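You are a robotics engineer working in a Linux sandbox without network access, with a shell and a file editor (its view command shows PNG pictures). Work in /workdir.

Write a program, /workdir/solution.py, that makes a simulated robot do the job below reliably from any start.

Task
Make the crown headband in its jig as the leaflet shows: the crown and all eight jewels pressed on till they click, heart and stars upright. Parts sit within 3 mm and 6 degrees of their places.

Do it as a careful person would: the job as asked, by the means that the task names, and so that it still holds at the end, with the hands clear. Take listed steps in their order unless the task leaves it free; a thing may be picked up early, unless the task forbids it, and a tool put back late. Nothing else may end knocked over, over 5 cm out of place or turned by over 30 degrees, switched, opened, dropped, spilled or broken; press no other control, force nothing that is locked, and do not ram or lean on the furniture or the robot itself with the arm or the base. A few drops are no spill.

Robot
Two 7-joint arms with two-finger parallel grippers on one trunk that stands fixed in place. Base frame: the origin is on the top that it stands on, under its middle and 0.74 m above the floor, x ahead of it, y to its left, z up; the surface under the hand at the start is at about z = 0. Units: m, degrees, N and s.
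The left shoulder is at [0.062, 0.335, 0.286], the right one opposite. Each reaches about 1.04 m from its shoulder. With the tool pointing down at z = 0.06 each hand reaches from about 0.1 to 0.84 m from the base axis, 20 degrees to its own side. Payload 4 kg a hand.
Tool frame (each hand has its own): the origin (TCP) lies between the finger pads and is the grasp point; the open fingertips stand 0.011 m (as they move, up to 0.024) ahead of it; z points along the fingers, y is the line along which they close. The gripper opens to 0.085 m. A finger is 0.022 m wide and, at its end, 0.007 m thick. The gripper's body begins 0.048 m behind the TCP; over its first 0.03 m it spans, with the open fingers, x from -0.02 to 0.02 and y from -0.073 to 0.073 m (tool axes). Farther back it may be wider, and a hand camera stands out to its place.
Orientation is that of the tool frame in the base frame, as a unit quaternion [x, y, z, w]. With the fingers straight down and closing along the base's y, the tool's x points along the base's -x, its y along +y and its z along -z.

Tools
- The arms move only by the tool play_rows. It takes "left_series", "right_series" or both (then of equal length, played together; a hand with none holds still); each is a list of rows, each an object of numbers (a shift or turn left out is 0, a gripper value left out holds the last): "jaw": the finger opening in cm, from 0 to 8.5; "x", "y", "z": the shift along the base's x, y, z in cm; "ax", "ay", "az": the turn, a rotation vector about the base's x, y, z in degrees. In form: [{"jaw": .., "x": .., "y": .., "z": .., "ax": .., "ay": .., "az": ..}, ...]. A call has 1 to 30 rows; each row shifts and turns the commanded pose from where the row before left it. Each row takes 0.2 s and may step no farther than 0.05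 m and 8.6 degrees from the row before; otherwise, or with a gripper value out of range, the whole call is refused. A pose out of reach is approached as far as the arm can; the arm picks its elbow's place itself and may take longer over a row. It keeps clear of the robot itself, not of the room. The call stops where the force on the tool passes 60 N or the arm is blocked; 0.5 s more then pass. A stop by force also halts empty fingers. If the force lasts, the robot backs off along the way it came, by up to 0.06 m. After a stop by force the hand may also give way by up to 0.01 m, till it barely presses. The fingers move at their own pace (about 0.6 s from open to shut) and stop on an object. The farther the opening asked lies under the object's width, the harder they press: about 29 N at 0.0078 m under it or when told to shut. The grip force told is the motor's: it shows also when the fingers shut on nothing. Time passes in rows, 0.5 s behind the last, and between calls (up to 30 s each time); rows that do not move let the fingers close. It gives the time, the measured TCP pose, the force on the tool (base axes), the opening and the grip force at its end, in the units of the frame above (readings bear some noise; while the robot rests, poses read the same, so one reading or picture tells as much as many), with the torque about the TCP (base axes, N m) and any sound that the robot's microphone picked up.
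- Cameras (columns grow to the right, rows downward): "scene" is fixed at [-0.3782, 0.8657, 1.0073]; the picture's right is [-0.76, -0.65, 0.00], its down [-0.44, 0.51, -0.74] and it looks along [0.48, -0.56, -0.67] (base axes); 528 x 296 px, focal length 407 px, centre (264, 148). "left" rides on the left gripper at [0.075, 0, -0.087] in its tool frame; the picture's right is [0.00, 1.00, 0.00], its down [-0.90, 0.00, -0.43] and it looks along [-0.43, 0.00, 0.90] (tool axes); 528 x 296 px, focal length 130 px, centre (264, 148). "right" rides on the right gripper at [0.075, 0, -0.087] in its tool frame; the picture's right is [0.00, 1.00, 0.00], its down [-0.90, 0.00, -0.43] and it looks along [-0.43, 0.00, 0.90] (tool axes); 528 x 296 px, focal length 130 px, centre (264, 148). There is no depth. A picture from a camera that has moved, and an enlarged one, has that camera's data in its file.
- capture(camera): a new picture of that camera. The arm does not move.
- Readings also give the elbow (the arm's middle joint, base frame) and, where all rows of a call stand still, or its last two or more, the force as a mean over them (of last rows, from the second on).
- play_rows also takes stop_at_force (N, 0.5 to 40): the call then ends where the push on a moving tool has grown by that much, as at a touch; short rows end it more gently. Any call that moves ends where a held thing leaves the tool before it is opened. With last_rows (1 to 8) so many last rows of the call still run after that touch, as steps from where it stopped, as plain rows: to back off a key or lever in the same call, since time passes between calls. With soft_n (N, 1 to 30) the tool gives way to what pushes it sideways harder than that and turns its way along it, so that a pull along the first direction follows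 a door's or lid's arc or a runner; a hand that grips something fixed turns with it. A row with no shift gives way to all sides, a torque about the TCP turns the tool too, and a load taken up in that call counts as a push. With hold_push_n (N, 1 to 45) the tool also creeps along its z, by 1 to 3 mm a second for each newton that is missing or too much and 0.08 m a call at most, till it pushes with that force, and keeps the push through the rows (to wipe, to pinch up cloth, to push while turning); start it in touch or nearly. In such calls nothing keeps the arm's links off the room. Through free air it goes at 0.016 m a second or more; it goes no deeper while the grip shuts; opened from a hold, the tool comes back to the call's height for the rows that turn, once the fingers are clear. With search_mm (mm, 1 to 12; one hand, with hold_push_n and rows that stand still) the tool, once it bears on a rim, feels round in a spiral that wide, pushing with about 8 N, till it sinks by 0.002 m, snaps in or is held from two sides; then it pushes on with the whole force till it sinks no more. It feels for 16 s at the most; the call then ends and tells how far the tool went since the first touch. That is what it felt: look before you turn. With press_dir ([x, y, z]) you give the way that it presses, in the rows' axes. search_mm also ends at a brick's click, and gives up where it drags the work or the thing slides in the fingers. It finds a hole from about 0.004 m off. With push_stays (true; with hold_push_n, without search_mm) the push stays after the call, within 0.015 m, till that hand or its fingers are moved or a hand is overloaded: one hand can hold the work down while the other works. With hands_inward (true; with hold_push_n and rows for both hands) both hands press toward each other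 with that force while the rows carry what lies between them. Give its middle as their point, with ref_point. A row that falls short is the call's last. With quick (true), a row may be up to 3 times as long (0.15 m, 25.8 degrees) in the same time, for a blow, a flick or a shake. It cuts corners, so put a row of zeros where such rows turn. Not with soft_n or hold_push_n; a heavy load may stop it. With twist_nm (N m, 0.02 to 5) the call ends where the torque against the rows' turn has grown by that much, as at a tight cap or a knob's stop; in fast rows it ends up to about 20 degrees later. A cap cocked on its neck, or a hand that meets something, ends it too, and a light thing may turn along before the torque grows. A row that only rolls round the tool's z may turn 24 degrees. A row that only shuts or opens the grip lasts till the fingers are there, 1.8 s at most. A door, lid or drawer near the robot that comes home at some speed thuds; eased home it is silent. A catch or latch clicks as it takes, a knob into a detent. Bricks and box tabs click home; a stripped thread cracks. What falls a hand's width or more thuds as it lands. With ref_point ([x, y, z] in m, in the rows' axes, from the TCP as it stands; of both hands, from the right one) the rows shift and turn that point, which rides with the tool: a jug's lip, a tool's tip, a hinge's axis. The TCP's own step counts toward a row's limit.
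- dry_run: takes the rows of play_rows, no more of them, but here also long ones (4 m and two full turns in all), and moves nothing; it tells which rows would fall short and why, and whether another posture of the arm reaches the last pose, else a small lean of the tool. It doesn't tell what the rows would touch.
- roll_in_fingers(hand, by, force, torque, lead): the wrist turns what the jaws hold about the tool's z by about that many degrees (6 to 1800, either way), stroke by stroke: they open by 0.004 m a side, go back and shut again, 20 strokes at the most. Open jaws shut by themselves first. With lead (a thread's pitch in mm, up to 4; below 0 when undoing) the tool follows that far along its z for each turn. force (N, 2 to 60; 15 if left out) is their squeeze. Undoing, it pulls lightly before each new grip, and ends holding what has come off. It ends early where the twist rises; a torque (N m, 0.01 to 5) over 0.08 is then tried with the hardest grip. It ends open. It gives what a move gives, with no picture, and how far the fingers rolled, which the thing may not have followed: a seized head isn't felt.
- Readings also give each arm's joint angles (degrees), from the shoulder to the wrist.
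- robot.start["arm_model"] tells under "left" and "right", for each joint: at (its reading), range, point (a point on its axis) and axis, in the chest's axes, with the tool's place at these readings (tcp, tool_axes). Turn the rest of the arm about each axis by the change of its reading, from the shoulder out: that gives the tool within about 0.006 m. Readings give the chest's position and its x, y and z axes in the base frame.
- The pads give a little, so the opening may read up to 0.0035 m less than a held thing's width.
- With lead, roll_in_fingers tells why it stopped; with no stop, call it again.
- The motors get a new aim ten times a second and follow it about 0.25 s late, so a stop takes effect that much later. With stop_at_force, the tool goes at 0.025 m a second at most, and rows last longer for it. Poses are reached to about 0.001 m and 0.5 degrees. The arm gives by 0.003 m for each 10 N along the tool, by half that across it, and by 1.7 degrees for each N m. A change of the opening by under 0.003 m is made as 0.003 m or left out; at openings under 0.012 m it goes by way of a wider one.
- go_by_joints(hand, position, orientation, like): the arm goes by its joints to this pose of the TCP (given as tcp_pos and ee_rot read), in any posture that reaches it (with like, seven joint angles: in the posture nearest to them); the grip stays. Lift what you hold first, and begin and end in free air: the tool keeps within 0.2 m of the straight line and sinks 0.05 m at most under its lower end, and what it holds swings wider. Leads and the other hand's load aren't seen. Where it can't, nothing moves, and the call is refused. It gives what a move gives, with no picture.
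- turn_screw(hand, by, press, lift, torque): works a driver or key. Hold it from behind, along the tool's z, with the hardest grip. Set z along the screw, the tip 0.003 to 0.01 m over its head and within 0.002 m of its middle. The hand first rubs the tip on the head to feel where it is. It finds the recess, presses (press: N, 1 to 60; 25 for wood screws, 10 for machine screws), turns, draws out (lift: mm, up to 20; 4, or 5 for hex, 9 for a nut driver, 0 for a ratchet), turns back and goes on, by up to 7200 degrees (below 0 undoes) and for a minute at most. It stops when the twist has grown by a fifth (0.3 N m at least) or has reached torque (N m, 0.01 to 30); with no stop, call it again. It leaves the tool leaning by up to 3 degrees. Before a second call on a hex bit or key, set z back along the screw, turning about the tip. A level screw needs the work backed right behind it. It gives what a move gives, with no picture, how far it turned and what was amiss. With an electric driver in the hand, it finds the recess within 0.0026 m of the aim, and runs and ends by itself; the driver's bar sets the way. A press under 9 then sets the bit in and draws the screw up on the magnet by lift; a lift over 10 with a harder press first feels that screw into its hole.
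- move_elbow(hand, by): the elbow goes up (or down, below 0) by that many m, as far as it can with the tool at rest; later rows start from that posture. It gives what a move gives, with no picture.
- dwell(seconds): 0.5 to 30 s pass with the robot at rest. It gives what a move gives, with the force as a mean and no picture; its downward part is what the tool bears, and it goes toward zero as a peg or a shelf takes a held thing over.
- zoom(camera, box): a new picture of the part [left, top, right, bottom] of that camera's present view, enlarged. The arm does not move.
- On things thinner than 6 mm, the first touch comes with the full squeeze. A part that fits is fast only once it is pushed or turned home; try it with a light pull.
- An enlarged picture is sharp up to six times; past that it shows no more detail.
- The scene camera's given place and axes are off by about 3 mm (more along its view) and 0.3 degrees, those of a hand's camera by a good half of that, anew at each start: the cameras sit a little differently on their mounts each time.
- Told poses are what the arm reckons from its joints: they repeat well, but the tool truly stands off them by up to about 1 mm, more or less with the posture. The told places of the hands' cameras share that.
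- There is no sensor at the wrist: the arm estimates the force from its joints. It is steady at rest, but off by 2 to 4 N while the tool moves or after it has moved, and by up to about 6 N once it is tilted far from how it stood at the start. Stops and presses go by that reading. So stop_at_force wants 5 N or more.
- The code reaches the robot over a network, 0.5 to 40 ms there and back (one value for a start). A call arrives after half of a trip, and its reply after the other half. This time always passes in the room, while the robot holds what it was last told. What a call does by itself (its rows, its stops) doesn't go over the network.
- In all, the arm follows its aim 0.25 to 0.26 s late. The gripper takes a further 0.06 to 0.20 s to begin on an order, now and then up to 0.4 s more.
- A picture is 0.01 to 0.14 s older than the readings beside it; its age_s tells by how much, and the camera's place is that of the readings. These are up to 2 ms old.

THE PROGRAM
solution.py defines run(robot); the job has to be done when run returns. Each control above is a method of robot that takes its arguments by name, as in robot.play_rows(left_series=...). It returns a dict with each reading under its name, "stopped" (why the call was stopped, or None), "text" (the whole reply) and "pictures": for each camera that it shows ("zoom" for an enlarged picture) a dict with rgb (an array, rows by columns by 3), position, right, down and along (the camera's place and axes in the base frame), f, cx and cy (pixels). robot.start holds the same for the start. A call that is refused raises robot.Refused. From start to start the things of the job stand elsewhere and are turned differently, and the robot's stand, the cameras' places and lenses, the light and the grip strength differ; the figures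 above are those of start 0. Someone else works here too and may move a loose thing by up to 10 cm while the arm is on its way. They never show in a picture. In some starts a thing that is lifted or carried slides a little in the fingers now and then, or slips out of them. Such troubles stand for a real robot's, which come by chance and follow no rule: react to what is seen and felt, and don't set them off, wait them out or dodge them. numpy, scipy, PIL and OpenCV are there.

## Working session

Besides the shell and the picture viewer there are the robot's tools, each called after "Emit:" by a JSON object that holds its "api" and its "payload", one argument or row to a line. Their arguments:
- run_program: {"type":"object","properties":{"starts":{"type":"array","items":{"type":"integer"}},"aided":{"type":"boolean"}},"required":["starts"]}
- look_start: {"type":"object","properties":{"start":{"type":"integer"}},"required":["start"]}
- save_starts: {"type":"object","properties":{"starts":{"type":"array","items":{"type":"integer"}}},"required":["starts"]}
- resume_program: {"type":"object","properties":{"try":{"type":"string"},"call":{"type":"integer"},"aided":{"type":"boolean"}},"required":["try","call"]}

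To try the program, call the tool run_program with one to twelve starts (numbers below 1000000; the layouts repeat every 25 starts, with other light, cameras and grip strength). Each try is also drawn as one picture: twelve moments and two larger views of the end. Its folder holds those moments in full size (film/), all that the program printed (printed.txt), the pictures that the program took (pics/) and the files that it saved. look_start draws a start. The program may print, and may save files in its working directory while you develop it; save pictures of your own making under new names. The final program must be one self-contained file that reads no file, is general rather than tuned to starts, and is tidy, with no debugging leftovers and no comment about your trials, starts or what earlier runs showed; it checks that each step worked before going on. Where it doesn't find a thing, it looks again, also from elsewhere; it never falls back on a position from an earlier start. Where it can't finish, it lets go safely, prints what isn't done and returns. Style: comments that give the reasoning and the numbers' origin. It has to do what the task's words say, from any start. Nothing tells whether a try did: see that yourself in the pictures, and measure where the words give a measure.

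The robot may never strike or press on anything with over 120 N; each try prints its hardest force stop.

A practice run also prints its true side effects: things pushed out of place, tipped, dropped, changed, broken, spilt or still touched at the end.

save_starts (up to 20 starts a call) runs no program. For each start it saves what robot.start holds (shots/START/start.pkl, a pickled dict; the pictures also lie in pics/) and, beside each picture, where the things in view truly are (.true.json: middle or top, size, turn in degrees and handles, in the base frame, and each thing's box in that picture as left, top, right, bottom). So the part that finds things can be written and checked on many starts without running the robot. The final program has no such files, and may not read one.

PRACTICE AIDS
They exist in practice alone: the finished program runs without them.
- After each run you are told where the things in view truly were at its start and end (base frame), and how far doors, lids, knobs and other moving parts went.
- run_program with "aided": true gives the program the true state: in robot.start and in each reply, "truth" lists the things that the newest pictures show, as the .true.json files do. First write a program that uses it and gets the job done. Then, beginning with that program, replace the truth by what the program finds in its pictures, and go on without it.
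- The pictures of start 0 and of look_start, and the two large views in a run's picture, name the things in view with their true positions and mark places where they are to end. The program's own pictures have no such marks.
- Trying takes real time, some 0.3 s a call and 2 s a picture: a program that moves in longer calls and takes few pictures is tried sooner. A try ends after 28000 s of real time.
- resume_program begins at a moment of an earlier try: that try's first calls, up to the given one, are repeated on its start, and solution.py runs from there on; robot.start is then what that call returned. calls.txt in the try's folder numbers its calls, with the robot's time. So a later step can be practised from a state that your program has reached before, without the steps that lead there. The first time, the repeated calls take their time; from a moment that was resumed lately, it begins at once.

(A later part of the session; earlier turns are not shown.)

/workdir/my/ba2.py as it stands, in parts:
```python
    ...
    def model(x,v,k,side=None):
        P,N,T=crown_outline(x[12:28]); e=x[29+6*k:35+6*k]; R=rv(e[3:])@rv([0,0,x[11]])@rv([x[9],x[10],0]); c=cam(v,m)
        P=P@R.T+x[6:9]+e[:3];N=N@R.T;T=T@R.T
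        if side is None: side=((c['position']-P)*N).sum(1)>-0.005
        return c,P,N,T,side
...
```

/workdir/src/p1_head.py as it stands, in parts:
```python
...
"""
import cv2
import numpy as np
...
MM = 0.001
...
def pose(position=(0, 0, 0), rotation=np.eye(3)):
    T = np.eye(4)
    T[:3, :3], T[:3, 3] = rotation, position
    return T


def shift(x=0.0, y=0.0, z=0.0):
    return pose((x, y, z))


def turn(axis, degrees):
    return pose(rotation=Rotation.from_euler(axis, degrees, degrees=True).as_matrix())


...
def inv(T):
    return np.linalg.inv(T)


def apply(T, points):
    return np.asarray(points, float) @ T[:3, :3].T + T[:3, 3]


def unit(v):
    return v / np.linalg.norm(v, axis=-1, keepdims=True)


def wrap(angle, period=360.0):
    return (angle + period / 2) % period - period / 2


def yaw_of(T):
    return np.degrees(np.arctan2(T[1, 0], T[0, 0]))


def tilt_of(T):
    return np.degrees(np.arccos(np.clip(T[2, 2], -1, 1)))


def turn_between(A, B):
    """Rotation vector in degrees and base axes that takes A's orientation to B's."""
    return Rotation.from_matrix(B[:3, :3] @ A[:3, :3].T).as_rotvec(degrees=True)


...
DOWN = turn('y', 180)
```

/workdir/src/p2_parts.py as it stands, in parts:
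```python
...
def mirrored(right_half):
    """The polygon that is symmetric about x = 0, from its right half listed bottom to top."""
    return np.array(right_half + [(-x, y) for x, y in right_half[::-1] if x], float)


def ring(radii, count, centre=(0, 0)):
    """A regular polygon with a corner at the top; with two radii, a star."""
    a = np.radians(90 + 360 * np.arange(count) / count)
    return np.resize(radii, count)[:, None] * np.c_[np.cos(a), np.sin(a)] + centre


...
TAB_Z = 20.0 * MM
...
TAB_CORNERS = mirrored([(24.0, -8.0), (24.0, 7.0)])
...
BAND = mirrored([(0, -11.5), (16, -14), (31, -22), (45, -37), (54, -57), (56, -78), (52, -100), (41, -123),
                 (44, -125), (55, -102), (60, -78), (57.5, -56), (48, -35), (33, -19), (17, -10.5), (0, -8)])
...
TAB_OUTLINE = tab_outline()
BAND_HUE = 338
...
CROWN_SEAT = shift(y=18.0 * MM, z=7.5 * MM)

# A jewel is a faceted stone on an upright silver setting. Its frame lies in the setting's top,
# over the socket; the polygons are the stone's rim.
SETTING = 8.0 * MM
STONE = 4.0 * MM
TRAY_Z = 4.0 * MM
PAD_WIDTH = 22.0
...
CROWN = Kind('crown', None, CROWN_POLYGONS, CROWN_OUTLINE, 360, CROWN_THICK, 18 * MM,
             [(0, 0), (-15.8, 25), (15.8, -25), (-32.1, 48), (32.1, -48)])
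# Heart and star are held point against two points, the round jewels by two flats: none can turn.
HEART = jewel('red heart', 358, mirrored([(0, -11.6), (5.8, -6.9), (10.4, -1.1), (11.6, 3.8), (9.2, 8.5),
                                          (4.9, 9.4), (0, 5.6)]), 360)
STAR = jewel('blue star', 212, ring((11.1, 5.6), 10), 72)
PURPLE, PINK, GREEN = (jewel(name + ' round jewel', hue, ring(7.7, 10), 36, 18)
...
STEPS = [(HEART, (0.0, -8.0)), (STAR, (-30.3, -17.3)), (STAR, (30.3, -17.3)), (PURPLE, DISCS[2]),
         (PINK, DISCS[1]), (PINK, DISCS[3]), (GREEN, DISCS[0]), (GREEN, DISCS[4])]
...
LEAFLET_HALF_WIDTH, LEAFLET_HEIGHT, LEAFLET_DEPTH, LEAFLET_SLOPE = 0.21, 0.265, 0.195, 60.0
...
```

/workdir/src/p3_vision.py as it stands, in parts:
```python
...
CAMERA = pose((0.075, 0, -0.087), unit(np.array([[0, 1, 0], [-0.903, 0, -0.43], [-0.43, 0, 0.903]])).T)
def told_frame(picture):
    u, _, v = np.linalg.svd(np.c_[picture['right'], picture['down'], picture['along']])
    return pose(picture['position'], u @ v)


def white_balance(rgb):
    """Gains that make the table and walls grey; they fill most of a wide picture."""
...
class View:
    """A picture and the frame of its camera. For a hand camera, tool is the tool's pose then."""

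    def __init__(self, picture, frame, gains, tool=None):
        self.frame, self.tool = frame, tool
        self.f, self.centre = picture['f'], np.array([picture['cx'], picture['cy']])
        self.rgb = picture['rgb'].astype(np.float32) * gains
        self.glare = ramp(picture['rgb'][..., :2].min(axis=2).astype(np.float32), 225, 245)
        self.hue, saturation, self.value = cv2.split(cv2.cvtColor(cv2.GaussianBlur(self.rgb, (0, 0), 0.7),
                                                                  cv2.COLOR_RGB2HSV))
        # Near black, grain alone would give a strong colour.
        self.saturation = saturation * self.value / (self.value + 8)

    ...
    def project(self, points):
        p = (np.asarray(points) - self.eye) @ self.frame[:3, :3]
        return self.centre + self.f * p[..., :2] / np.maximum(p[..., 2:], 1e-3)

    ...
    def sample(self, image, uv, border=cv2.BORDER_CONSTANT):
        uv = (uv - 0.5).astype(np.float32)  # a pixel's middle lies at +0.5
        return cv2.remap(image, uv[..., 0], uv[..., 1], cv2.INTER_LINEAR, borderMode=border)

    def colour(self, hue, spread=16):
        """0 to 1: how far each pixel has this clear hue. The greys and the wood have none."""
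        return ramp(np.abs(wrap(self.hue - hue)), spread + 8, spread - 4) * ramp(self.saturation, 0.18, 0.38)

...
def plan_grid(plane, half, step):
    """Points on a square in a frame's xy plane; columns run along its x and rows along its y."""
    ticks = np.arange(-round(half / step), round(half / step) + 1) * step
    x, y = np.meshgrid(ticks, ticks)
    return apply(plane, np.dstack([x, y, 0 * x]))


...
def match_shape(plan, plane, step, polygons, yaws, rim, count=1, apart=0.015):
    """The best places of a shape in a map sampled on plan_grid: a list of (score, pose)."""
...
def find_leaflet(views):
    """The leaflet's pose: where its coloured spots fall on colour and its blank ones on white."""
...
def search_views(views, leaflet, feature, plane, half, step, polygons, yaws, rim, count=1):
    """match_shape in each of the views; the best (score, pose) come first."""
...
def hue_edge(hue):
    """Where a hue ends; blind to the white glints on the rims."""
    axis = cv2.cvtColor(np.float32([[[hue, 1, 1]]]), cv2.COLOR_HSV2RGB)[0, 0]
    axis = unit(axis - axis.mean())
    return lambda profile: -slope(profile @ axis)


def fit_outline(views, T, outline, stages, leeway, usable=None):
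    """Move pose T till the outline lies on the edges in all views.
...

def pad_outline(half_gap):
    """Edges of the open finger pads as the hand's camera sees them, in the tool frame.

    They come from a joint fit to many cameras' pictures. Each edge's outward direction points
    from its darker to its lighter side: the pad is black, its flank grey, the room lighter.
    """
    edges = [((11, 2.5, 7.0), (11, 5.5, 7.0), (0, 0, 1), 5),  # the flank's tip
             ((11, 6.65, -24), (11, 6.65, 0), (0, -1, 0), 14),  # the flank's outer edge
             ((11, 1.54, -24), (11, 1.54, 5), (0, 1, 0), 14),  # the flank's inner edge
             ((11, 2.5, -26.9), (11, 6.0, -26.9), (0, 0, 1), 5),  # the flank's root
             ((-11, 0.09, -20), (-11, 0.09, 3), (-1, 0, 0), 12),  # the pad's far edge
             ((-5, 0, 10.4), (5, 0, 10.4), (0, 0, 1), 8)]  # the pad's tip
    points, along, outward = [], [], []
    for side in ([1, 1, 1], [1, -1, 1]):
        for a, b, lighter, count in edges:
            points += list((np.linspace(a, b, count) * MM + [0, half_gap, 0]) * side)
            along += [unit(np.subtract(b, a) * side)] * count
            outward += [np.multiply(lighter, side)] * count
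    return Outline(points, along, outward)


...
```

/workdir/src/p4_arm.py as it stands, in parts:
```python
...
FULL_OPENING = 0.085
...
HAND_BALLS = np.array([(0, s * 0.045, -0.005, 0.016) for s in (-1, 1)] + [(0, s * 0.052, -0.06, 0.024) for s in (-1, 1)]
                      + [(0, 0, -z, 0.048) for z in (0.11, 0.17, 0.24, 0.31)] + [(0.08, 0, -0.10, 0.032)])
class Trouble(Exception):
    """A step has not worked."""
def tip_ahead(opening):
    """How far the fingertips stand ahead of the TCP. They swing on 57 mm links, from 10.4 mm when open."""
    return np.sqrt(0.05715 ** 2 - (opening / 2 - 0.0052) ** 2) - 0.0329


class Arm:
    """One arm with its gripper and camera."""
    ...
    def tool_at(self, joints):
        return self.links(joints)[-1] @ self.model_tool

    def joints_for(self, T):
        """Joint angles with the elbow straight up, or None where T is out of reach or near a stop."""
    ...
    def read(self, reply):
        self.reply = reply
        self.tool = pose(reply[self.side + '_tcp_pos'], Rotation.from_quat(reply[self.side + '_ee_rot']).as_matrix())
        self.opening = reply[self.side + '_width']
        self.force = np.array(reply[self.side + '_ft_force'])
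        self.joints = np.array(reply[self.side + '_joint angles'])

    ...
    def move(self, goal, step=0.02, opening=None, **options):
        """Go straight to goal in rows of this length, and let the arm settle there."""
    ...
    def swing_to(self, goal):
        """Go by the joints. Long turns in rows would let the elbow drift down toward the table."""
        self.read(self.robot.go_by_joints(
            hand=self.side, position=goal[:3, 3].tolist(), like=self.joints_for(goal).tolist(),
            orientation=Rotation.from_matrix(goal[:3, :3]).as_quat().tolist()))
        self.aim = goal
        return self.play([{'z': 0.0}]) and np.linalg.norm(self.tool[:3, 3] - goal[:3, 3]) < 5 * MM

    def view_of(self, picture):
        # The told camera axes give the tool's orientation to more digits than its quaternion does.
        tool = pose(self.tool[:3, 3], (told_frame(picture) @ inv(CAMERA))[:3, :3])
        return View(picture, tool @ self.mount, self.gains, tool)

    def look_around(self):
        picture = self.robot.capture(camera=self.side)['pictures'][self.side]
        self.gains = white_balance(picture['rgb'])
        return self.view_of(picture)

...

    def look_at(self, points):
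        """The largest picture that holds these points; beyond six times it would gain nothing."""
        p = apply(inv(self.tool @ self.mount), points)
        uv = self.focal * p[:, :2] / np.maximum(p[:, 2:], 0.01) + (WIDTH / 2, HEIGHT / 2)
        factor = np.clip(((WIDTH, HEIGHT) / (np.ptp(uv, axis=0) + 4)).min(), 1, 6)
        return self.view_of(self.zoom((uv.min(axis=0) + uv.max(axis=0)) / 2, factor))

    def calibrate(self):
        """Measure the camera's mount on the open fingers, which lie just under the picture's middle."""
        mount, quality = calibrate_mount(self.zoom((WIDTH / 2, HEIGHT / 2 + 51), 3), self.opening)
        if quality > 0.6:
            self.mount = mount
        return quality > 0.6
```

View /workdir/pics/m1.png

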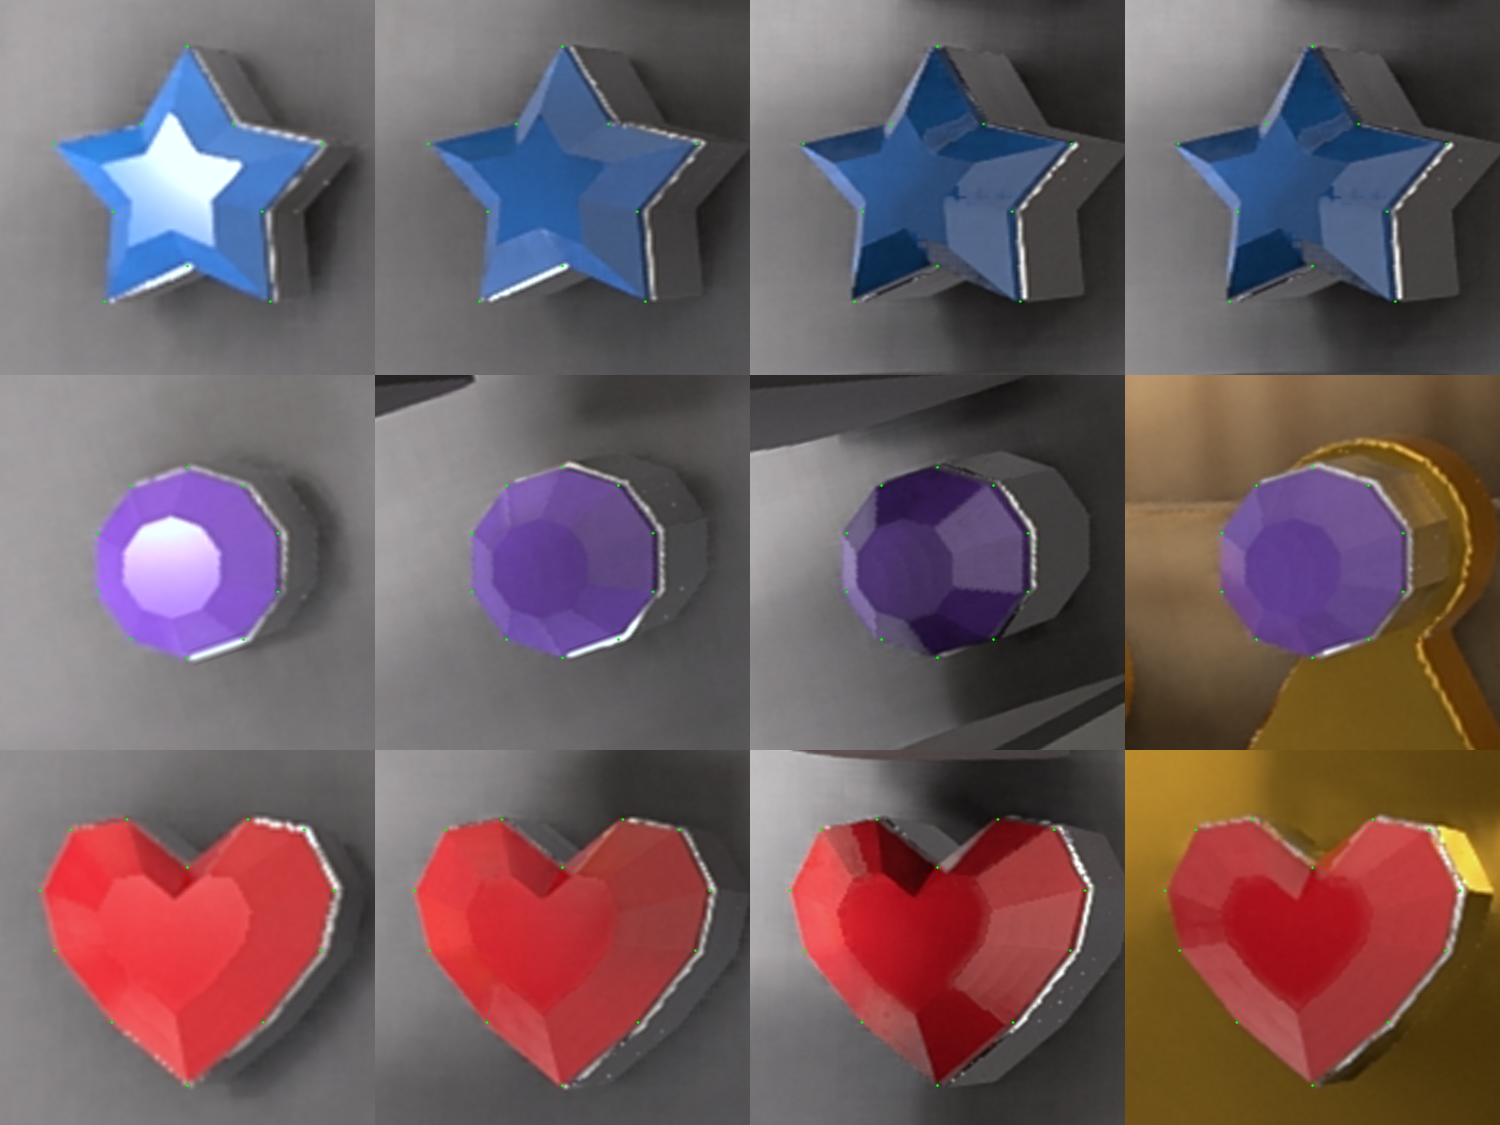

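```bash
cd /workdir; python3 - <<'E'
s=open('src/p2_parts.py').read()
s=s.replace("""mirrored([(0, -11.6), (5.8, -6.9), (10.4, -1.1), (11.6, 3.8), (9.2, 8.5),
                                          (4.9, 9.4), (0, 5.6)])""","""mirrored([(0, -11.8), (6.0, -6.8), (10.6, -1.05), (11.75, 3.75), (9.3, 8.6),
                                          (4.85, 9.4), (0, 5.6)])""")
s=s.replace("ring((11.1, 5.6), 10)","ring((11.3, 6.3), 10)").replace("SETTING = 8.0 * MM\nSTONE = 4.0 * MM","SETTING = 8.3 * MM\nSTONE = 3.7 * MM")
s=s.replace("Its frame lies in the setting's top,\n# over the socket; the polygons are the stone's rim.","Its frame lies over the socket,\n# level with the stone's rim; the polygons are that rim.")
open('src/p2_parts.py','w').write(s)

s=open('src/p3_vision.py').read()
i=s.index("def pad_outline"); 
s=s[:i]+'''def hidden_by_hand(view, points):
    """Which points a finger covers: the line of sight passes its 22 mm width beside the gap."""
    eye, p = apply(inv(view.tool), view.eye), apply(inv(view.tool), points)
    near, far = (eye + np.clip((x - eye[0]) / np.minimum(p[:, :1] - eye[0], -1e-6), 0, 1) * (p - eye)
                 for x in (0.012, -0.012))
    beside = np.maximum(np.abs(near[:, 1]), np.abs(far[:, 1])) > view.opening / 2 - 1 * MM
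    return (p[:, 0] < 0.012) & (near[:, 2] < tip_ahead(view.opening) + 1.5 * MM) & beside


def colour_map(kind):
    return View.gold if kind is CROWN else lambda view: view.colour(kind.hue)


def match_part(view, kind, guess, spread):
    """The best (score, pose) of a part within about spread of the guess, at any turn."""
    step, rim = (2 * MM, 8 * MM) if kind is CROWN else (0.7 * MM, 3 * MM)
    plane = guess @ turn('z', -yaw_of(guess))
    plan = view.sample(colour_map(kind)(view).astype(np.float32), view.project(plan_grid(plane, kind.radius + spread, step)))
    return match_shape(plan, plane, step, kind.polygons, np.arange(0, kind.symmetry, 6), rim)[0]


def fit_part(views, kind, guess, reach, leeway):
    """fit_outline for a part whose edges lie within reach of the guess."""
    def usable(view, T):
        points = apply(T, kind.outline.points)
        keep = ~hidden_by_hand(view, points)
        if kind is CROWN:
            # Where the camera sees the plate's side, gold meets gold and the edge can't be trusted.
            keep &= (unit(view.eye - points) * (kind.outline.outward @ T[:3, :3].T)).sum(axis=1) < 0.07
        return keep

    reaches = [r * MM for r in (9, 6, 4, 2.5, 1.5, 1.0, 0.7, 0.7) if r * MM <= reach]
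    if kind is CROWN:
        stages = [(r, gold_edge if r > 2 * MM else any_edge) for r in reaches]
    else:
        stages = [(r, hue_edge(kind.hue)) for r in reaches]
    return fit_outline(views, guess, kind.outline, stages, leeway, usable)


'''+s[i:]
s=s.replace('''For a hand camera, tool is the tool's pose then."""

    def __init__(self, picture, frame, gains, tool=None):
        self.frame, self.tool = frame, tool''','''For a hand camera, also the tool's pose and opening."""

    def __init__(self, picture, frame, gains, tool=None, opening=None):
        self.frame, self.tool, self.opening = frame, tool, opening''')
open('src/p3_vision.py','w').write(s)

s=open('src/p4_arm.py').read()
s=s.replace("return View(picture, tool @ self.mount, self.gains, tool)","return View(picture, tool @ self.mount, self.gains, tool, self.opening)")
s=s.replace('''    def look_at(self, points):
        """The largest picture that holds these points; beyond six times it would gain nothing."""
        p = apply(inv(self.tool @ self.mount), points)
''','''    def look_at(self, T, half_x, half_y):
        """The largest picture of a rectangle about frame T; beyond six times it would gain nothing."""
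        p = apply(inv(self.tool @ self.mount) @ T, [(i * half_x, j * half_y, 0) for i in (-1, 1) for j in (-1, 1)])
''')
s+='''

class Room:
    """What the hands have to keep clear of: the leaflet, the camera pole and the arms' own bases."""

    def __init__(self, leaflet, arms):
        self.to_leaflet = inv(leaflet)
        # Upright cylinders (x, y, radius, height): the pole's foot, the pole, the two bases.
        self.posts = np.array([(0, 0, 0.065, 0.10), (0, 0, 0.025, 1.0)]
                              + [(*arm.shoulder[:2], 0.05, 0.33) for arm in arms])

    def clearance(self, T, balls=HAND_BALLS):
        centres = apply(T, balls[:, :3])
        x, y, z = apply(self.to_leaflet, centres).T
        slope = np.radians(LEAFLET_SLOPE)
        leaflet = np.max([z * np.cos(slope) - y * np.sin(slope), np.abs(x) - LEAFLET_HALF_WIDTH,
                          z - LEAFLET_HEIGHT, y - LEAFLET_DEPTH], axis=0)
        posts = np.maximum(np.linalg.norm(centres[:, None, :2] - self.posts[:, :2], axis=2) - self.posts[:, 2],
                           centres[:, 2:] - self.posts[:, 3])
        return (np.minimum(leaflet, posts.min(axis=1)) - balls[:, 3]).min()
'''
open('src/p4_arm.py','w').write(s)
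E
cat > src/p5_job.py <<'E'

# ---------------------------------------------------------------------------------------------
# The job
# ---------------------------------------------------------------------------------------------

HIGH = 0.33  # a TCP height that clears the leaflet
HOVER = 0.09  # over a grip for the first close look: the camera sees the whole crown past the fingers
NEAR = 0.03  # for the second look; the two lines of sight differ by 12 degrees, which gives the height
CARRY_Z = 0.055  # a carried part's underside passes the tallest thing on the jig by 15 mm
JAW_GAP = 4 * MM  # room for each finger beside a part
TOUCH = 8  # N; the force estimate wanders by up to 4 N while the arm moves
FIRM = 32  # N; push fits take 30 N at the most
ATTEMPTS = 6


def raised(T, by):
    return shift(z=by) @ T


def distance(A, B):
    return np.linalg.norm(A[:3, 3] - B[:3, 3])


def angle(A, B):
    return np.linalg.norm(turn_between(A, B))


def turned_like(T, model, symmetry):
    """Of a symmetric part's equal poses, the one nearest to the model."""
    off = yaw_of(inv(model) @ T)
    return T @ turn('z', wrap(off, symmetry) - off)


class Plan:
    """How a part is taken and set: hold is the tool's pose in the part's frame."""

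    def __init__(self, kind, arm, grip, hold, part, spin):
        self.kind, self.arm, self.grip, self.hold = kind, arm, grip, hold
        self.part, self.spin = part, spin  # spin: how the part's frame ends up turned on its seat
        self.open = min(FULL_OPENING, grip.width + 2 * JAW_GAP)


def tool_on(kind, grip, flip, lean):
    """The tool's pose in a part's frame. The pads' lowest corner stays 1.5 mm over the part's underside."""
    tips = -kind.thick + 1.5 * MM + PAD_WIDTH / 2 * MM * abs(np.sin(np.radians(lean)))
    return grip.frame @ shift(z=tips) @ turn('z', flip) @ turn('y', lean) @ DOWN @ shift(z=-tip_ahead(grip.width))


class Job:
    def __init__(self, robot):
        self.robot = robot
        self.arms = [Arm(robot, 'left'), Arm(robot, 'right')]
        self.arm = self.arms[0]  # the one at work
        self.room = self.leaflet = self.tab = self.crown = None
        self.views = []  # the latest wide pictures of the loose parts
        self.measured_from = None  # the arm, and the tool's pose, that last measured the place to be filled
        self.failed = []  # tool poses from which a pick has not worked
        self.done = []  # (kind, place in the crown's frame) of the jewels that are on
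        self.holding = None

    # ----- getting about -----

    def travel(self, arm, goal, balls=HAND_BALLS):
        """Swing to goal, by way of poses just so much higher that the hand stays clear."""
        for height in np.arange(0, HIGH + 0.04, 0.03):
            up, over = (raised(T, max(0, height - T[2, 3])) for T in (arm.aim, goal))
            first, last = arm.joints_for(up) if up is not arm.aim else arm.joints, arm.joints_for(over)
            if last is None:
                continue
            if first is None or distance(up, arm.aim) == 0:
                up, first = arm.aim, arm.joints
            path = [arm.tool_at(q) for q in np.linspace(first, last, 15)]
            gaps = [self.room.clearance(T, balls) for T in path]
            if (min(gaps) > min(0.03, gaps[0], gaps[-1]) - 5 * MM
                    and min(T[2, 3] for T in path) > min(up[2, 3], over[2, 3]) - 0.012):
                break
        else:
            raise Trouble('no clear way for the %s arm' % arm.side)
        if distance(up, arm.aim) > 0 and not arm.move(up):
            raise Trouble('the hand was stopped on its way up')
        if not arm.swing_to(over) or (distance(over, goal) > 0 and not arm.move(goal)):
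            raise Trouble('the hand was stopped on its way')

    def take_over(self, arm, places):
        """Make this the arm at work, and park the other one away from its lines to these places."""
        self.arm, other = arm, self.arms[arm is self.arms[0]]
        lines = np.concatenate([np.linspace(arm.shoulder, T[:3, 3], 12) for T in places])[:, :2]

        def room_at(T):
            return min(0.3, np.linalg.norm(lines - T[:2, 3], axis=1).min())

        spots = [pose((*other.shoulder[:2], HIGH)) @ turn('z', swing) @ shift(0.27) @ turn('z', 180) @ DOWN
                 for swing in range(-75, 76, 15)]
        # Walls stand about 0.45 m behind the tab and 0.65 m to its right.
        spots = [T for T in spots if (apply(inv(self.tab), T[:3, 3])[:2] < (0.53, 0.33)).all()]
        best = max(spots, key=lambda T: room_at(T) - 0.05 * distance(T, other.tool))
        if other.tool[2, 3] < HIGH - 0.03 or room_at(other.tool) < room_at(best) - 0.02:
            self.travel(other, best)

    def strain(self, arm, T):
        """(cost, joints) for working at tool pose T and looking from above it; None if that can't be done."""
        joints = arm.joints_for(T)
        if joints is None or arm.joints_for(raised(T, HOVER)) is None:
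            return None
        gap = self.room.clearance(T)
        # One unit of cost is worth a degree of lean.
        return (400 * max(0, 0.03 - gap) + max(0, joints[3] - 140), joints) if gap > -0.01 else None

    def choose(self, kind, part, seat, view=None):
        """The best arm, grip and lean that serve both where the part lies and on its seat.

        Near its own shoulder an arm can't hold the tool upright. It then leans about the line
        on which the fingers close, so the pads still lie flat and the part stays level.
        """
        best, lowest = None, np.inf
        spins = [turn('z', a) for a in range(0, 360, kind.symmetry)]
        for lean in sorted(range(-21, 22, 3), key=abs):
            for arm, grip, flip in product(self.arms, kind.grips, (0, 180)):
                hold = tool_on(kind, grip, flip, lean)
                base = abs(lean) + abs(grip.across) / 20 + 3 * (arm is not self.arm)
                if base >= lowest:
                    continue
                picks, places = ([(spin, *s) for spin in spins if (s := self.strain(arm, T @ spin @ hold))]
                                 for T in (part, seat))
                for (start, cost_1, joints_1), (end, cost_2, joints_2) in product(picks, places):
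                    tool = part @ start @ hold
                    cost = (base + cost_1 + cost_2 + np.abs(joints_1 - joints_2).sum() / 80
                            + np.abs(joints_1 - arm.joints).sum() / 160
                            + 15 * sum(distance(tool, T) < 0.02 and angle(tool, T) < 25 for T in self.failed))
                    if view is not None:
                        cost += 8 * self.wood_under_fingers(view, part @ grip.frame, grip.width)
                    if cost < lowest:
                        best, lowest = Plan(kind, arm, grip, hold, part @ start, end), cost
        if best is None:
            raise Trouble('neither arm can take the %s to its place' % kind.name)
        return best

    @staticmethod
    def wood_under_fingers(view, frame, width):
        """The table is grey, so colour beside the crown is wood, which may stand in a finger's way."""
        spots = [(x * MM, side * (width / 2 + y * MM), -5 * MM)
                 for x in range(-10, 11, 4) for y in (3, 7, 11) for side in (-1, 1)]
        return (view.sample(view.saturation, view.project(apply(frame, spots))[None]) > 0.25).mean()

    # ----- finding things -----

    def survey(self):
        """Raise the hands, calibrate their cameras, and find the leaflet and the band."""
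        for arm in self.arms:
            # A hand may start astride the leaflet's top edge, so it first goes straight up.
            arm.move(raised(arm.tool, max(0, HIGH - 0.02 - arm.tool[2, 3])), 0.04, FULL_OPENING)
        scene = self.robot.start['pictures']['scene']
        views = [View(scene, told_frame(scene), white_balance(scene['rgb']))]
        pending = list(self.arms)
        for x, y in ((0.275, 0.18), (0.33, 0.28), (0.22, 0.22)):
            for arm in self.arms[::-1]:
                arm.move(shift(x, np.copysign(y, arm.shoulder[1]), HIGH) @ DOWN, 0.04)
            pending = [arm for arm in pending if not arm.calibrate()]
            self.views = [arm.look_around() for arm in self.arms]
            views += self.views
            self.leaflet = find_leaflet(views)
            score, self.tab = search_views(views[1:], self.leaflet, lambda view: view.colour(BAND_HUE),
                                           shift(0.3, 0, TAB_Z), 0.6, 3 * MM, [BAND, TAB_CORNERS],
                                           np.arange(0, 360, 6), 6 * MM)[0]
            if self.leaflet is not None and score > 0.25 and not pending:
                break
        if self.leaflet is None or score < 0.2:
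            raise Trouble('the leaflet or the band was not found')
        self.room = Room(self.leaflet, self.arms)
        self.views += [arm.look_at(shift(0.25, arm.tool[1, 3]), 0.15, 0.35) for arm in self.arms]

    def lookouts(self, last_seen):
        """Yields wide pictures: first those at hand, then new ones from along the table."""
        yield self.views
        spots = [self.tab @ shift(x, -0.04, 0.17) for x in (0, 0.22, -0.22, 0.42, -0.42)]
        for yaws in ((90, 270), (0, 180)):
            for spot in sorted(spots, key=lambda T: distance(T, last_seen)):
                ways = [(s[0] + 3 * (arm is not self.arm), arm, T) for arm in self.arms
                        for T in (spot @ turn('z', yaw) @ DOWN for yaw in yaws) if (s := self.strain(arm, T))]
                if ways:
                    _, arm, T = min(ways, key=lambda way: way[0])
                    self.take_over(arm, [T])
                    self.travel(arm, T)
                    self.views = [arm.look_around(), arm.look_at(raised(T, -T[2, 3]) @ shift(0.03), 0.11, 0.16)]
                    yield self.views

    def locate(self, kind, last_seen):
        """Where a loose part of this kind lies, to within a centimetre or two."""
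        step, rim, turn_step = (4 * MM, 10 * MM, 10) if kind is CROWN else (2 * MM, 5 * MM, 36)
        taken = [self.crown @ place for _, place in self.done]
        for views in self.lookouts(last_seen):
            found = search_views(views, self.leaflet, colour_map(kind), shift(*self.tab[:2, 3], kind.rest_z), 0.55, step,
                                 kind.polygons, np.arange(0, kind.symmetry, turn_step), rim, 1 if kind is CROWN else 4)
            for score, T in found:
                if score > 0.45 and all(np.linalg.norm(T[:2, 3] - A[:2, 3]) > 0.025 for A in taken):
                    return T
        raise Trouble('no %s is to be seen' % kind.name)

    def measure_tab(self, plan):
        """Measure the tab from the pose in which the crown will be set, so that the arm's errors cancel."""
        arm, edge = plan.arm, hue_edge(BAND_HUE)
        self.travel(arm, raised(self.tab @ CROWN_SEAT @ plan.hold, HOVER))
        view = arm.look_at(self.tab @ shift(y=-0.03), 0.07, 0.06)
        plane = shift(*self.tab[:3, 3])
        _, tab = search_views([view], None, lambda v: v.colour(BAND_HUE), plane, 0.16, 1.5 * MM, [BAND, TAB_CORNERS],
                              yaw_of(self.tab) + np.arange(-14, 15, 2), 5 * MM)[0]
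        views = []
        for height, reaches in ((HOVER, (4, 2.5, 1.5, 1)), (NEAR, (1.5, 1))):
            arm.move(raised(tab @ CROWN_SEAT @ plan.hold, height))
            views.append(arm.look_at(tab, 0.03, 0.014))
            stages = [(r * MM, edge) for r in reaches] + [(0.6 * MM, any_edge)]
            tab, quality = fit_outline(views, tab, TAB_OUTLINE, stages, (5, 5, 0.5, 0.1, 0.1, 3))
            if quality < 0.5:
                raise Trouble("the band's tab was not made out")
        self.tab, self.measured_from = tab, (arm, arm.tool)
        arm.move(raised(arm.aim, HOVER - NEAR))

    def measure_crown(self, arm, tool):
        """Measure the crown on the jig from two heights over this tool pose; the arm ends at the upper one."""
        views = []
        for height in (NEAR + 0.01, HOVER):
            arm.move(raised(tool, height), opening=FULL_OPENING)
            views.append(arm.look_at(self.crown, 0.074, 0.05))
        crown, quality = fit_part(views, CROWN, self.crown, 4 * MM, (3, 3, 1, 0.5, 0.5, 3))
        if quality < 0.5:
            raise Trouble('the crown was not made out on the jig')
        self.crown, self.measured_from = crown, (arm, tool)

    def seat(self, place):
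        return self.tab @ CROWN_SEAT if place is None else self.crown @ place

    def prepare(self, plan, place):
        """Have the seat measured by the arm that will fill it; True if the arm had to go there."""
        arm, tool = plan.arm, self.seat(place) @ plan.spin @ plan.hold
        self.take_over(arm, [plan.part, tool])
        if self.measured_from and self.measured_from[0] is arm and (
                place is not None or angle(self.measured_from[1], tool) < 90):
            return False
        if place is None:
            self.measure_tab(plan)
        else:
            self.travel(arm, raised(tool, HOVER))
            self.measure_crown(arm, tool)
        return True

    # ----- picking -----

    def sight(self, plan):
        """From above the part: a new wide picture, and the part's pose fitted in a close one."""
        arm, kind = plan.arm, plan.kind
        self.views = [arm.look_around()]
        score, part = match_part(arm.look_at(plan.part, kind.radius + 0.02, kind.radius + 0.02), kind, plan.part, 0.025)
        if score < 0.45:
            raise Trouble('the %s is no longer where it was seen' % kind.name)
        view = arm.look_at(part, kind.radius + 0.008, kind.radius + 0.008)
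        if kind is CROWN:
            part, quality = fit_part([view], kind, part, 9 * MM, (10, 10, 12, 12, 12, 6))
        else:
            part, quality = fit_part([view], kind, part, 2.5 * MM, (5, 5, 3, 0.3, 0.3, 10))
        if quality < 0.4:
            self.failed.append(plan.part @ plan.hold)
            raise Trouble('the %s was not made out' % kind.name)
        return part, view

    def pick(self, kind, rough, place):
        """Take the part. Returns the plan, with hold as the part really sits in the fingers."""
        plan = self.choose(kind, rough, self.seat(place))
        for _ in range(3):
            self.prepare(plan, place)
            arm = plan.arm
            self.travel(arm, raised(plan.part @ plan.hold, HOVER))
            part, view = self.sight(plan)
            plan = self.choose(kind, part, self.seat(place), view if kind is CROWN else None)
            if plan.arm is arm and not self.prepare(plan, place):
                break
        if angle(arm.aim, plan.part @ plan.hold) > 20:
            self.travel(arm, raised(plan.part @ plan.hold, HOVER))
        # Two more looks, the last with the fingers round the part: it may have been moved meanwhile.
        views, tilt = [view], 10 if kind is CROWN else 0.3
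        for height, reach in ((NEAR, 4 * MM), (0, 1.5 * MM)):
            goal = plan.part @ shift(z=height) @ plan.hold
            if height:
                arm.move(goal, opening=plan.open)
            elif not arm.move(goal, 0.005, stop_at_force=TOUCH) and distance(arm.tool, goal) > 1.5 * MM:
                self.failed.append(goal)
                raise Trouble('something is in the way of the fingers at the ' + kind.name)
            views.append(arm.look_at(plan.part, kind.radius + 0.005, kind.radius + 0.005))
            plan.part, _ = fit_part(views, kind, plan.part, reach, (5, 5, 5, tilt, tilt, 10))
            if fit_part(views[-1:], kind, plan.part, 1 * MM, (0.3,) * 6)[1] < 0.35:
                self.views = []
                raise Trouble('the %s has moved' % kind.name)
        goal = plan.part @ plan.hold
        if distance(arm.aim, goal) > 0.7 * MM:
            arm.move(goal, 0.002, stop_at_force=TOUCH)
        arm.grip(plan.grip.width - 0.010)  # the full squeeze comes at 8 mm under the width
        self.holding = plan
        if abs(arm.opening - plan.grip.width) > 2.5 * MM:
            self.failed.append(goal)
            raise Trouble('the fingers did not close squarely on the ' + kind.name)
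        plan.hold = inv(plan.part) @ arm.tool
        self.check_hold(plan, (2, 2, 0.3, 0.5, 0.5, 8) if kind is not CROWN else (3,) * 6)
        return plan

    def check_hold(self, plan, leeway):
        """Measure how the part sits in the fingers now."""
        arm, kind = plan.arm, plan.kind
        if abs(arm.opening - plan.grip.width) > 4 * MM:
            raise Trouble('the %s has slipped out of the fingers' % kind.name)
        guess = arm.tool @ inv(plan.hold)
        if kind is CROWN:
            views = [arm.look_at(guess @ shift(x), 0.04, 0.05) for x in (-0.036, 0.036)]
        else:
            views = [arm.look_at(guess, 0.016, 0.016)]
        part, quality = fit_part(views, kind, guess, 4 * MM if kind is CROWN else 2.5 * MM, leeway)
        if quality < 0.35:
            raise Trouble('the %s was not made out in the fingers' % kind.name)
        plan.hold = inv(part) @ views[0].tool

    # ----- setting -----

    def press(self, arm, home):
        """Bring the tool down to home and push till it clicks; returns whether it did.

        The joints stick by up to a millimetre, so the aim is corrected by the readings on the last
        free millimetres. The arm is a spring of 1.4 to 3 N/mm: aiming deeper raises the push.
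        """
        bias = np.zeros(3)
        for height in (11, 9, 7.5, 6.5):
            arm.move(pose(bias) @ raised(home, height * MM), 0.003)
            miss = (home - arm.tool)[:3, 3] * (1, 1, 0)
            if np.linalg.norm(miss) < 0.25 * MM:
                break
            bias += 0.8 * miss
        idle, arm.clicked = arm.force[2], False
        for depth in np.arange(-2, 30, 2.5) * MM:
            arm.move(pose(bias) @ raised(home, -depth), 0.0015)
            push, short = arm.force[2] - idle, arm.tool[2, 3] - home[2, 3]
            # Pegs and studs slide in freely till 1.5 mm from home; a part that stands higher has missed.
            if arm.clicked or push > (FIRM if short < 3 * MM else TOUCH):
                break
        # Ease off, or the tool would plunge to its aim when the fingers let go.
        arm.move(pose(bias) @ raised(home, arm.tool[2, 3] - home[2, 3]), 0.005)
        return arm.clicked

    def place(self, plan, place):
        """Carry the part to its seat, press it home, let go and check it."""
        arm, kind = plan.arm, plan.kind
        seat = self.seat(place) @ plan.spin
        under = kind.thick + (7 * MM if kind is CROWN else 0)
        balls = np.r_[HAND_BALLS, [(*inv(plan.hold)[:3, 3], kind.radius)]]
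        arm.move(raised(arm.aim, max(0.02, CARRY_Z + under - plan.part[2, 3])), 0.01)
        if abs(arm.opening - plan.grip.width) > 4 * MM:
            raise Trouble('the %s has slipped out of the fingers' % kind.name)
        self.travel(arm, raised(seat @ plan.hold, CARRY_Z + under - seat[2, 3]), balls)
        leeway = (3,) * 6 if kind is CROWN else (0.7, 0.7, 1.5, 0.5, 1.5, 5)
        for _ in range(2):
            arm.move(raised(seat @ plan.hold, 0.016), 0.008)
            self.check_hold(plan, leeway)
            if self.press(arm, seat @ plan.hold):
                break
        else:
            raise Trouble('the %s did not click' % kind.name)
        arm.grip(plan.open)
        self.holding = None
        tool = arm.aim
        arm.move(raised(tool, 0.016), 0.008)
        if place is None:
            self.crown = seat
        else:
            self.done.append((kind, place))
        self.measure_crown(arm, tool)

    def let_go(self):
        """After trouble: set down what is held where it was taken, open the fingers and rise."""
        arm, plan = self.arm, self.holding
        self.holding = None
        if plan and arm.opening > plan.grip.width - 6 * MM:
            goal = plan.part @ plan.hold
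            if distance(arm.aim, goal) > 0.01:
                arm.move(raised(arm.aim, max(0.0, 0.10 - arm.aim[2, 3])), 0.01)
                self.travel(arm, raised(goal, 0.06))
                arm.move(goal, 0.005, stop_at_force=TOUCH)
        if plan:
            arm.grip(plan.open)
            self.views = []
        arm.move(raised(arm.aim, max(0.0, 0.12 - arm.aim[2, 3])), 0.01)
        arm.grip(FULL_OPENING)

    def attach(self, kind, place=None):
        """Put one part on, trying again after trouble; returns whether it is on."""
        last_seen, self.failed = self.tab, []
        count = len(self.done)
        for _ in range(ATTEMPTS):
            try:
                last_seen = self.locate(kind, last_seen)
                self.place(self.pick(kind, last_seen, place), place)
                return True
            except (Trouble, self.robot.Refused) as trouble:
                print('Trouble:', trouble)
                self.let_go()
                if len(self.done) > count or (place is None and self.crown is not None):
                    return True
        return False


def run(robot):
    job = Job(robot)
    job.survey()
    if job.attach(CROWN):
        for kind, (x, y) in STEPS:
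            if not job.attach(kind, shift(x * MM, y * MM, SETTING)):
                print('Not done:', kind.name)
                break
    job.arm.move(raised(job.arm.aim, 0.05))
E
sed -i 's/^import cv2$/from itertools import product\n\nimport cv2/' src/p1_head.py
cat > my/dbg.py <<'E'

# ---- debugging wrappers (not part of the final program) ----
import pickle, sys, time
np.set_printoptions(suppress=True, linewidth=200, precision=2)
LOG = open('log.txt', 'w'); FITS = []
def P(*a): print(*a, file=LOG, flush=True)
def show(T): return f"{(T[:3,3]*1000).round(1)} yaw {yaw_of(T):.1f} tilt {min(tilt_of(T),180-tilt_of(T)):.1f}"
def diff(A, B):
    D = inv(B) @ A
    return f"{(D[:3,3]*1000).round(2)} {Rotation.from_matrix(D[:3,:3]).as_rotvec(degrees=True).round(2)}"
def slim(v): return dict(rgb=(v.rgb.clip(0, 255) + .5).astype(np.uint8), frame=v.frame, tool=v.tool, opening=v.opening, f=v.f, centre=v.centre)
_fit = fit_part
def fit_part(views, kind, guess, reach, leeway):
    T, q = _fit(views, kind, guess, reach, leeway); who = sys._getframe(1).f_code.co_name
    P(f'   fit#{len(FITS)} {who} {kind.name[:6]} n={len(views)} q={q:.2f} d={diff(T, guess)} | {show(T)}')
    for v in views:
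        if not hasattr(v, 'slim'): v.slim = slim(v)
    FITS.append((who, kind.name, [v.slim for v in views], guess, reach, leeway, T, q))
    return T, q
_match = match_part
def match_part(view, kind, guess, spread):
    s, T = _match(view, kind, guess, spread); P(f'   match {s:.2f} {show(T)}'); return s, T
_play = Arm.play
def play(self, rows, **o):
    ok = _play(self, rows, **o); t = self.reply['text']
    who = sys._getframe(2).f_code.co_name
    if who == 'press': P(f'      aim {self.aim[2,3]*1000:.1f} at {(self.tool[:3,3]*1000).round(1)} F {self.force} w {self.opening*1000:.1f}', 'SNAP' if 'heard' in t else '')
    extra = [l for l in t.split('\n') if not l.startswith(('left_', 'right_', 'chest', 't:')) and 'heard: snap' != l.strip()]
    if extra or (who != 'press' and 'heard' in t): P('   !!', who, self.reply['t'], [l[:150] for l in t.split('\n') if not l.startswith(('left_', 'right_', 'chest', 't:'))])
    return ok
Arm.play = play
def _wrap(name, fmt):
    f = getattr(Job, name)
    def g(self, *a, **k):
        try: r = f(self, *a, **k)
        except Exception as e:
            if name in ('pick', 'place', 'locate', 'survey', 'let_go'): P(' TROUBLE', name, repr(e)[:200], f"t={self.arm.reply['t']}")
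            raise
        P(fmt(self, r, *a)); return r
    setattr(Job, name, g)
_wrap('survey', lambda s, r: f'survey leaflet {show(s.leaflet)} tab {show(s.tab)} mounts {[diff(a.mount, CAMERA) for a in s.arms]}')
_wrap('locate', lambda s, r, k, *a: f'== {k.name} t={s.arm.reply["t"]} {show(r)}')
_wrap('choose', lambda s, r, *a: f'  plan {r.arm.side} across {r.grip.across} tool {show(r.part @ r.hold)} spin {yaw_of(r.spin):.0f} gap {s.room.clearance(r.part @ r.hold):.3f} {s.room.clearance(a[2] @ r.spin @ r.hold):.3f}')
_wrap('measure_tab', lambda s, r, *a: f'  tab {show(s.tab)}')
_wrap('pick', lambda s, r, *a: f'  picked w {r.arm.opening*1000:.1f}/{r.grip.width*1000:.1f} grip {r.arm.reply[r.arm.side + "_grip_force"]}')
_wrap('place', lambda s, r, *a: f'  placed t={s.arm.reply["t"]}')
_wrap('let_go', lambda s, r, *a: f'  let go')
_press = Job.press
def press(self, arm, home, *a):
    P(f'    home {(home[:3,3]*1000).round(1)} q {arm.joints}'); r = _press(self, arm, home, *a); P(f'    PRESS {r} {((arm.tool-home)[:3,3]*1000).round(1)}'); return r
Job.press = press
_run = run
def run(robot):
    try: _run(robot)
    finally: pickle.dump(FITS, open('fits.pkl', 'wb'))
E
cat > build.sh <<'E'
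#!/bin/bash
cd /workdir
if [ "$1" = final ]; then cat src/p[1-9]*.py > solution.py; else cat src/p[1-9]*.py my/dbg.py "$@" > solution.py; fi
python3 -m py_compile solution.py && wc -l solution.py
E
chmod +x build.sh; ./build.sh
```

```text
1173 solution.py
```

Emit:
{"api": "run_program", "payload": {
  "starts": [1]
}}

```text
start 1: the program ran to its end; ended at 349 s after 334 calls; force stops 0; side effects: none; picture: runs/015_start1/film.png
truly, at the start (base frame, m): gold crown middle [0.161, -0.157, 0.008], turned 65.0 degrees; red heart jewel middle [0.414, -0.499, 0.01], turned -49.0 degrees; blue star jewel middle [0.449, -0.435, 0.01], turned -60.0 degrees; blue star jewel middle [0.382, -0.56, 0.01], turned -94.0 degrees; green round jewel middle [0.352, -0.464, 0.01], turned -74.0 degrees; pink round jewel middle [0.428, -0.546, 0.01], turned -65.0 degrees; purple round jewel middle [0.462, -0.484, 0.01], turned -74.0 degrees; pink round jewel middle [0.366, -0.512, 0.01], turned -54.0 degrees; green round jewel middle [0.476, -0.532, 0.01], turned -74.0 degrees; leaflet middle [0.544, -0.16, 0.133], turned -57.0 degrees; jewel tray middle [0.414, -0.498, 0.005], turned -74.0 degrees; pink headband middle [0.246, -0.32, 0.016], turned -45.0 degrees
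truly, at the end (base frame, m): gold crown middle [0.304, -0.265, 0.023], turned -47.0 degrees; red heart jewel middle [0.296, -0.273, 0.033], turned -47.0 degrees; blue star jewel middle [0.27, -0.256, 0.033], turned -46.0 degrees; blue star jewel middle [0.312, -0.299, 0.033], turned -48.0 degrees; green round jewel middle [0.348, -0.306, 0.033], turned -47.0 degrees; pink round jewel middle [0.298, -0.227, 0.033], turned -11.0 degrees; purple round jewel middle [0.329, -0.241, 0.033], turned -46.0 degrees; pink round jewel middle [0.342, -0.273, 0.033], turned -11.0 degrees; green round jewel middle [0.266, -0.219, 0.033], turned -8.0 degrees; pink headband middle [0.247, -0.32, 0.016], turned -46.0 degrees; leaflet middle [0.544, -0.16, 0.133], turned -57.0 degrees; jewel tray middle [0.414, -0.498, 0.005], turned -74.0 degrees
Trouble: the blue star is no longer where it was seen
Trouble: the pink round jewel is no longer where it was seen
Trouble: the green round jewel is no longer where it was seen
```

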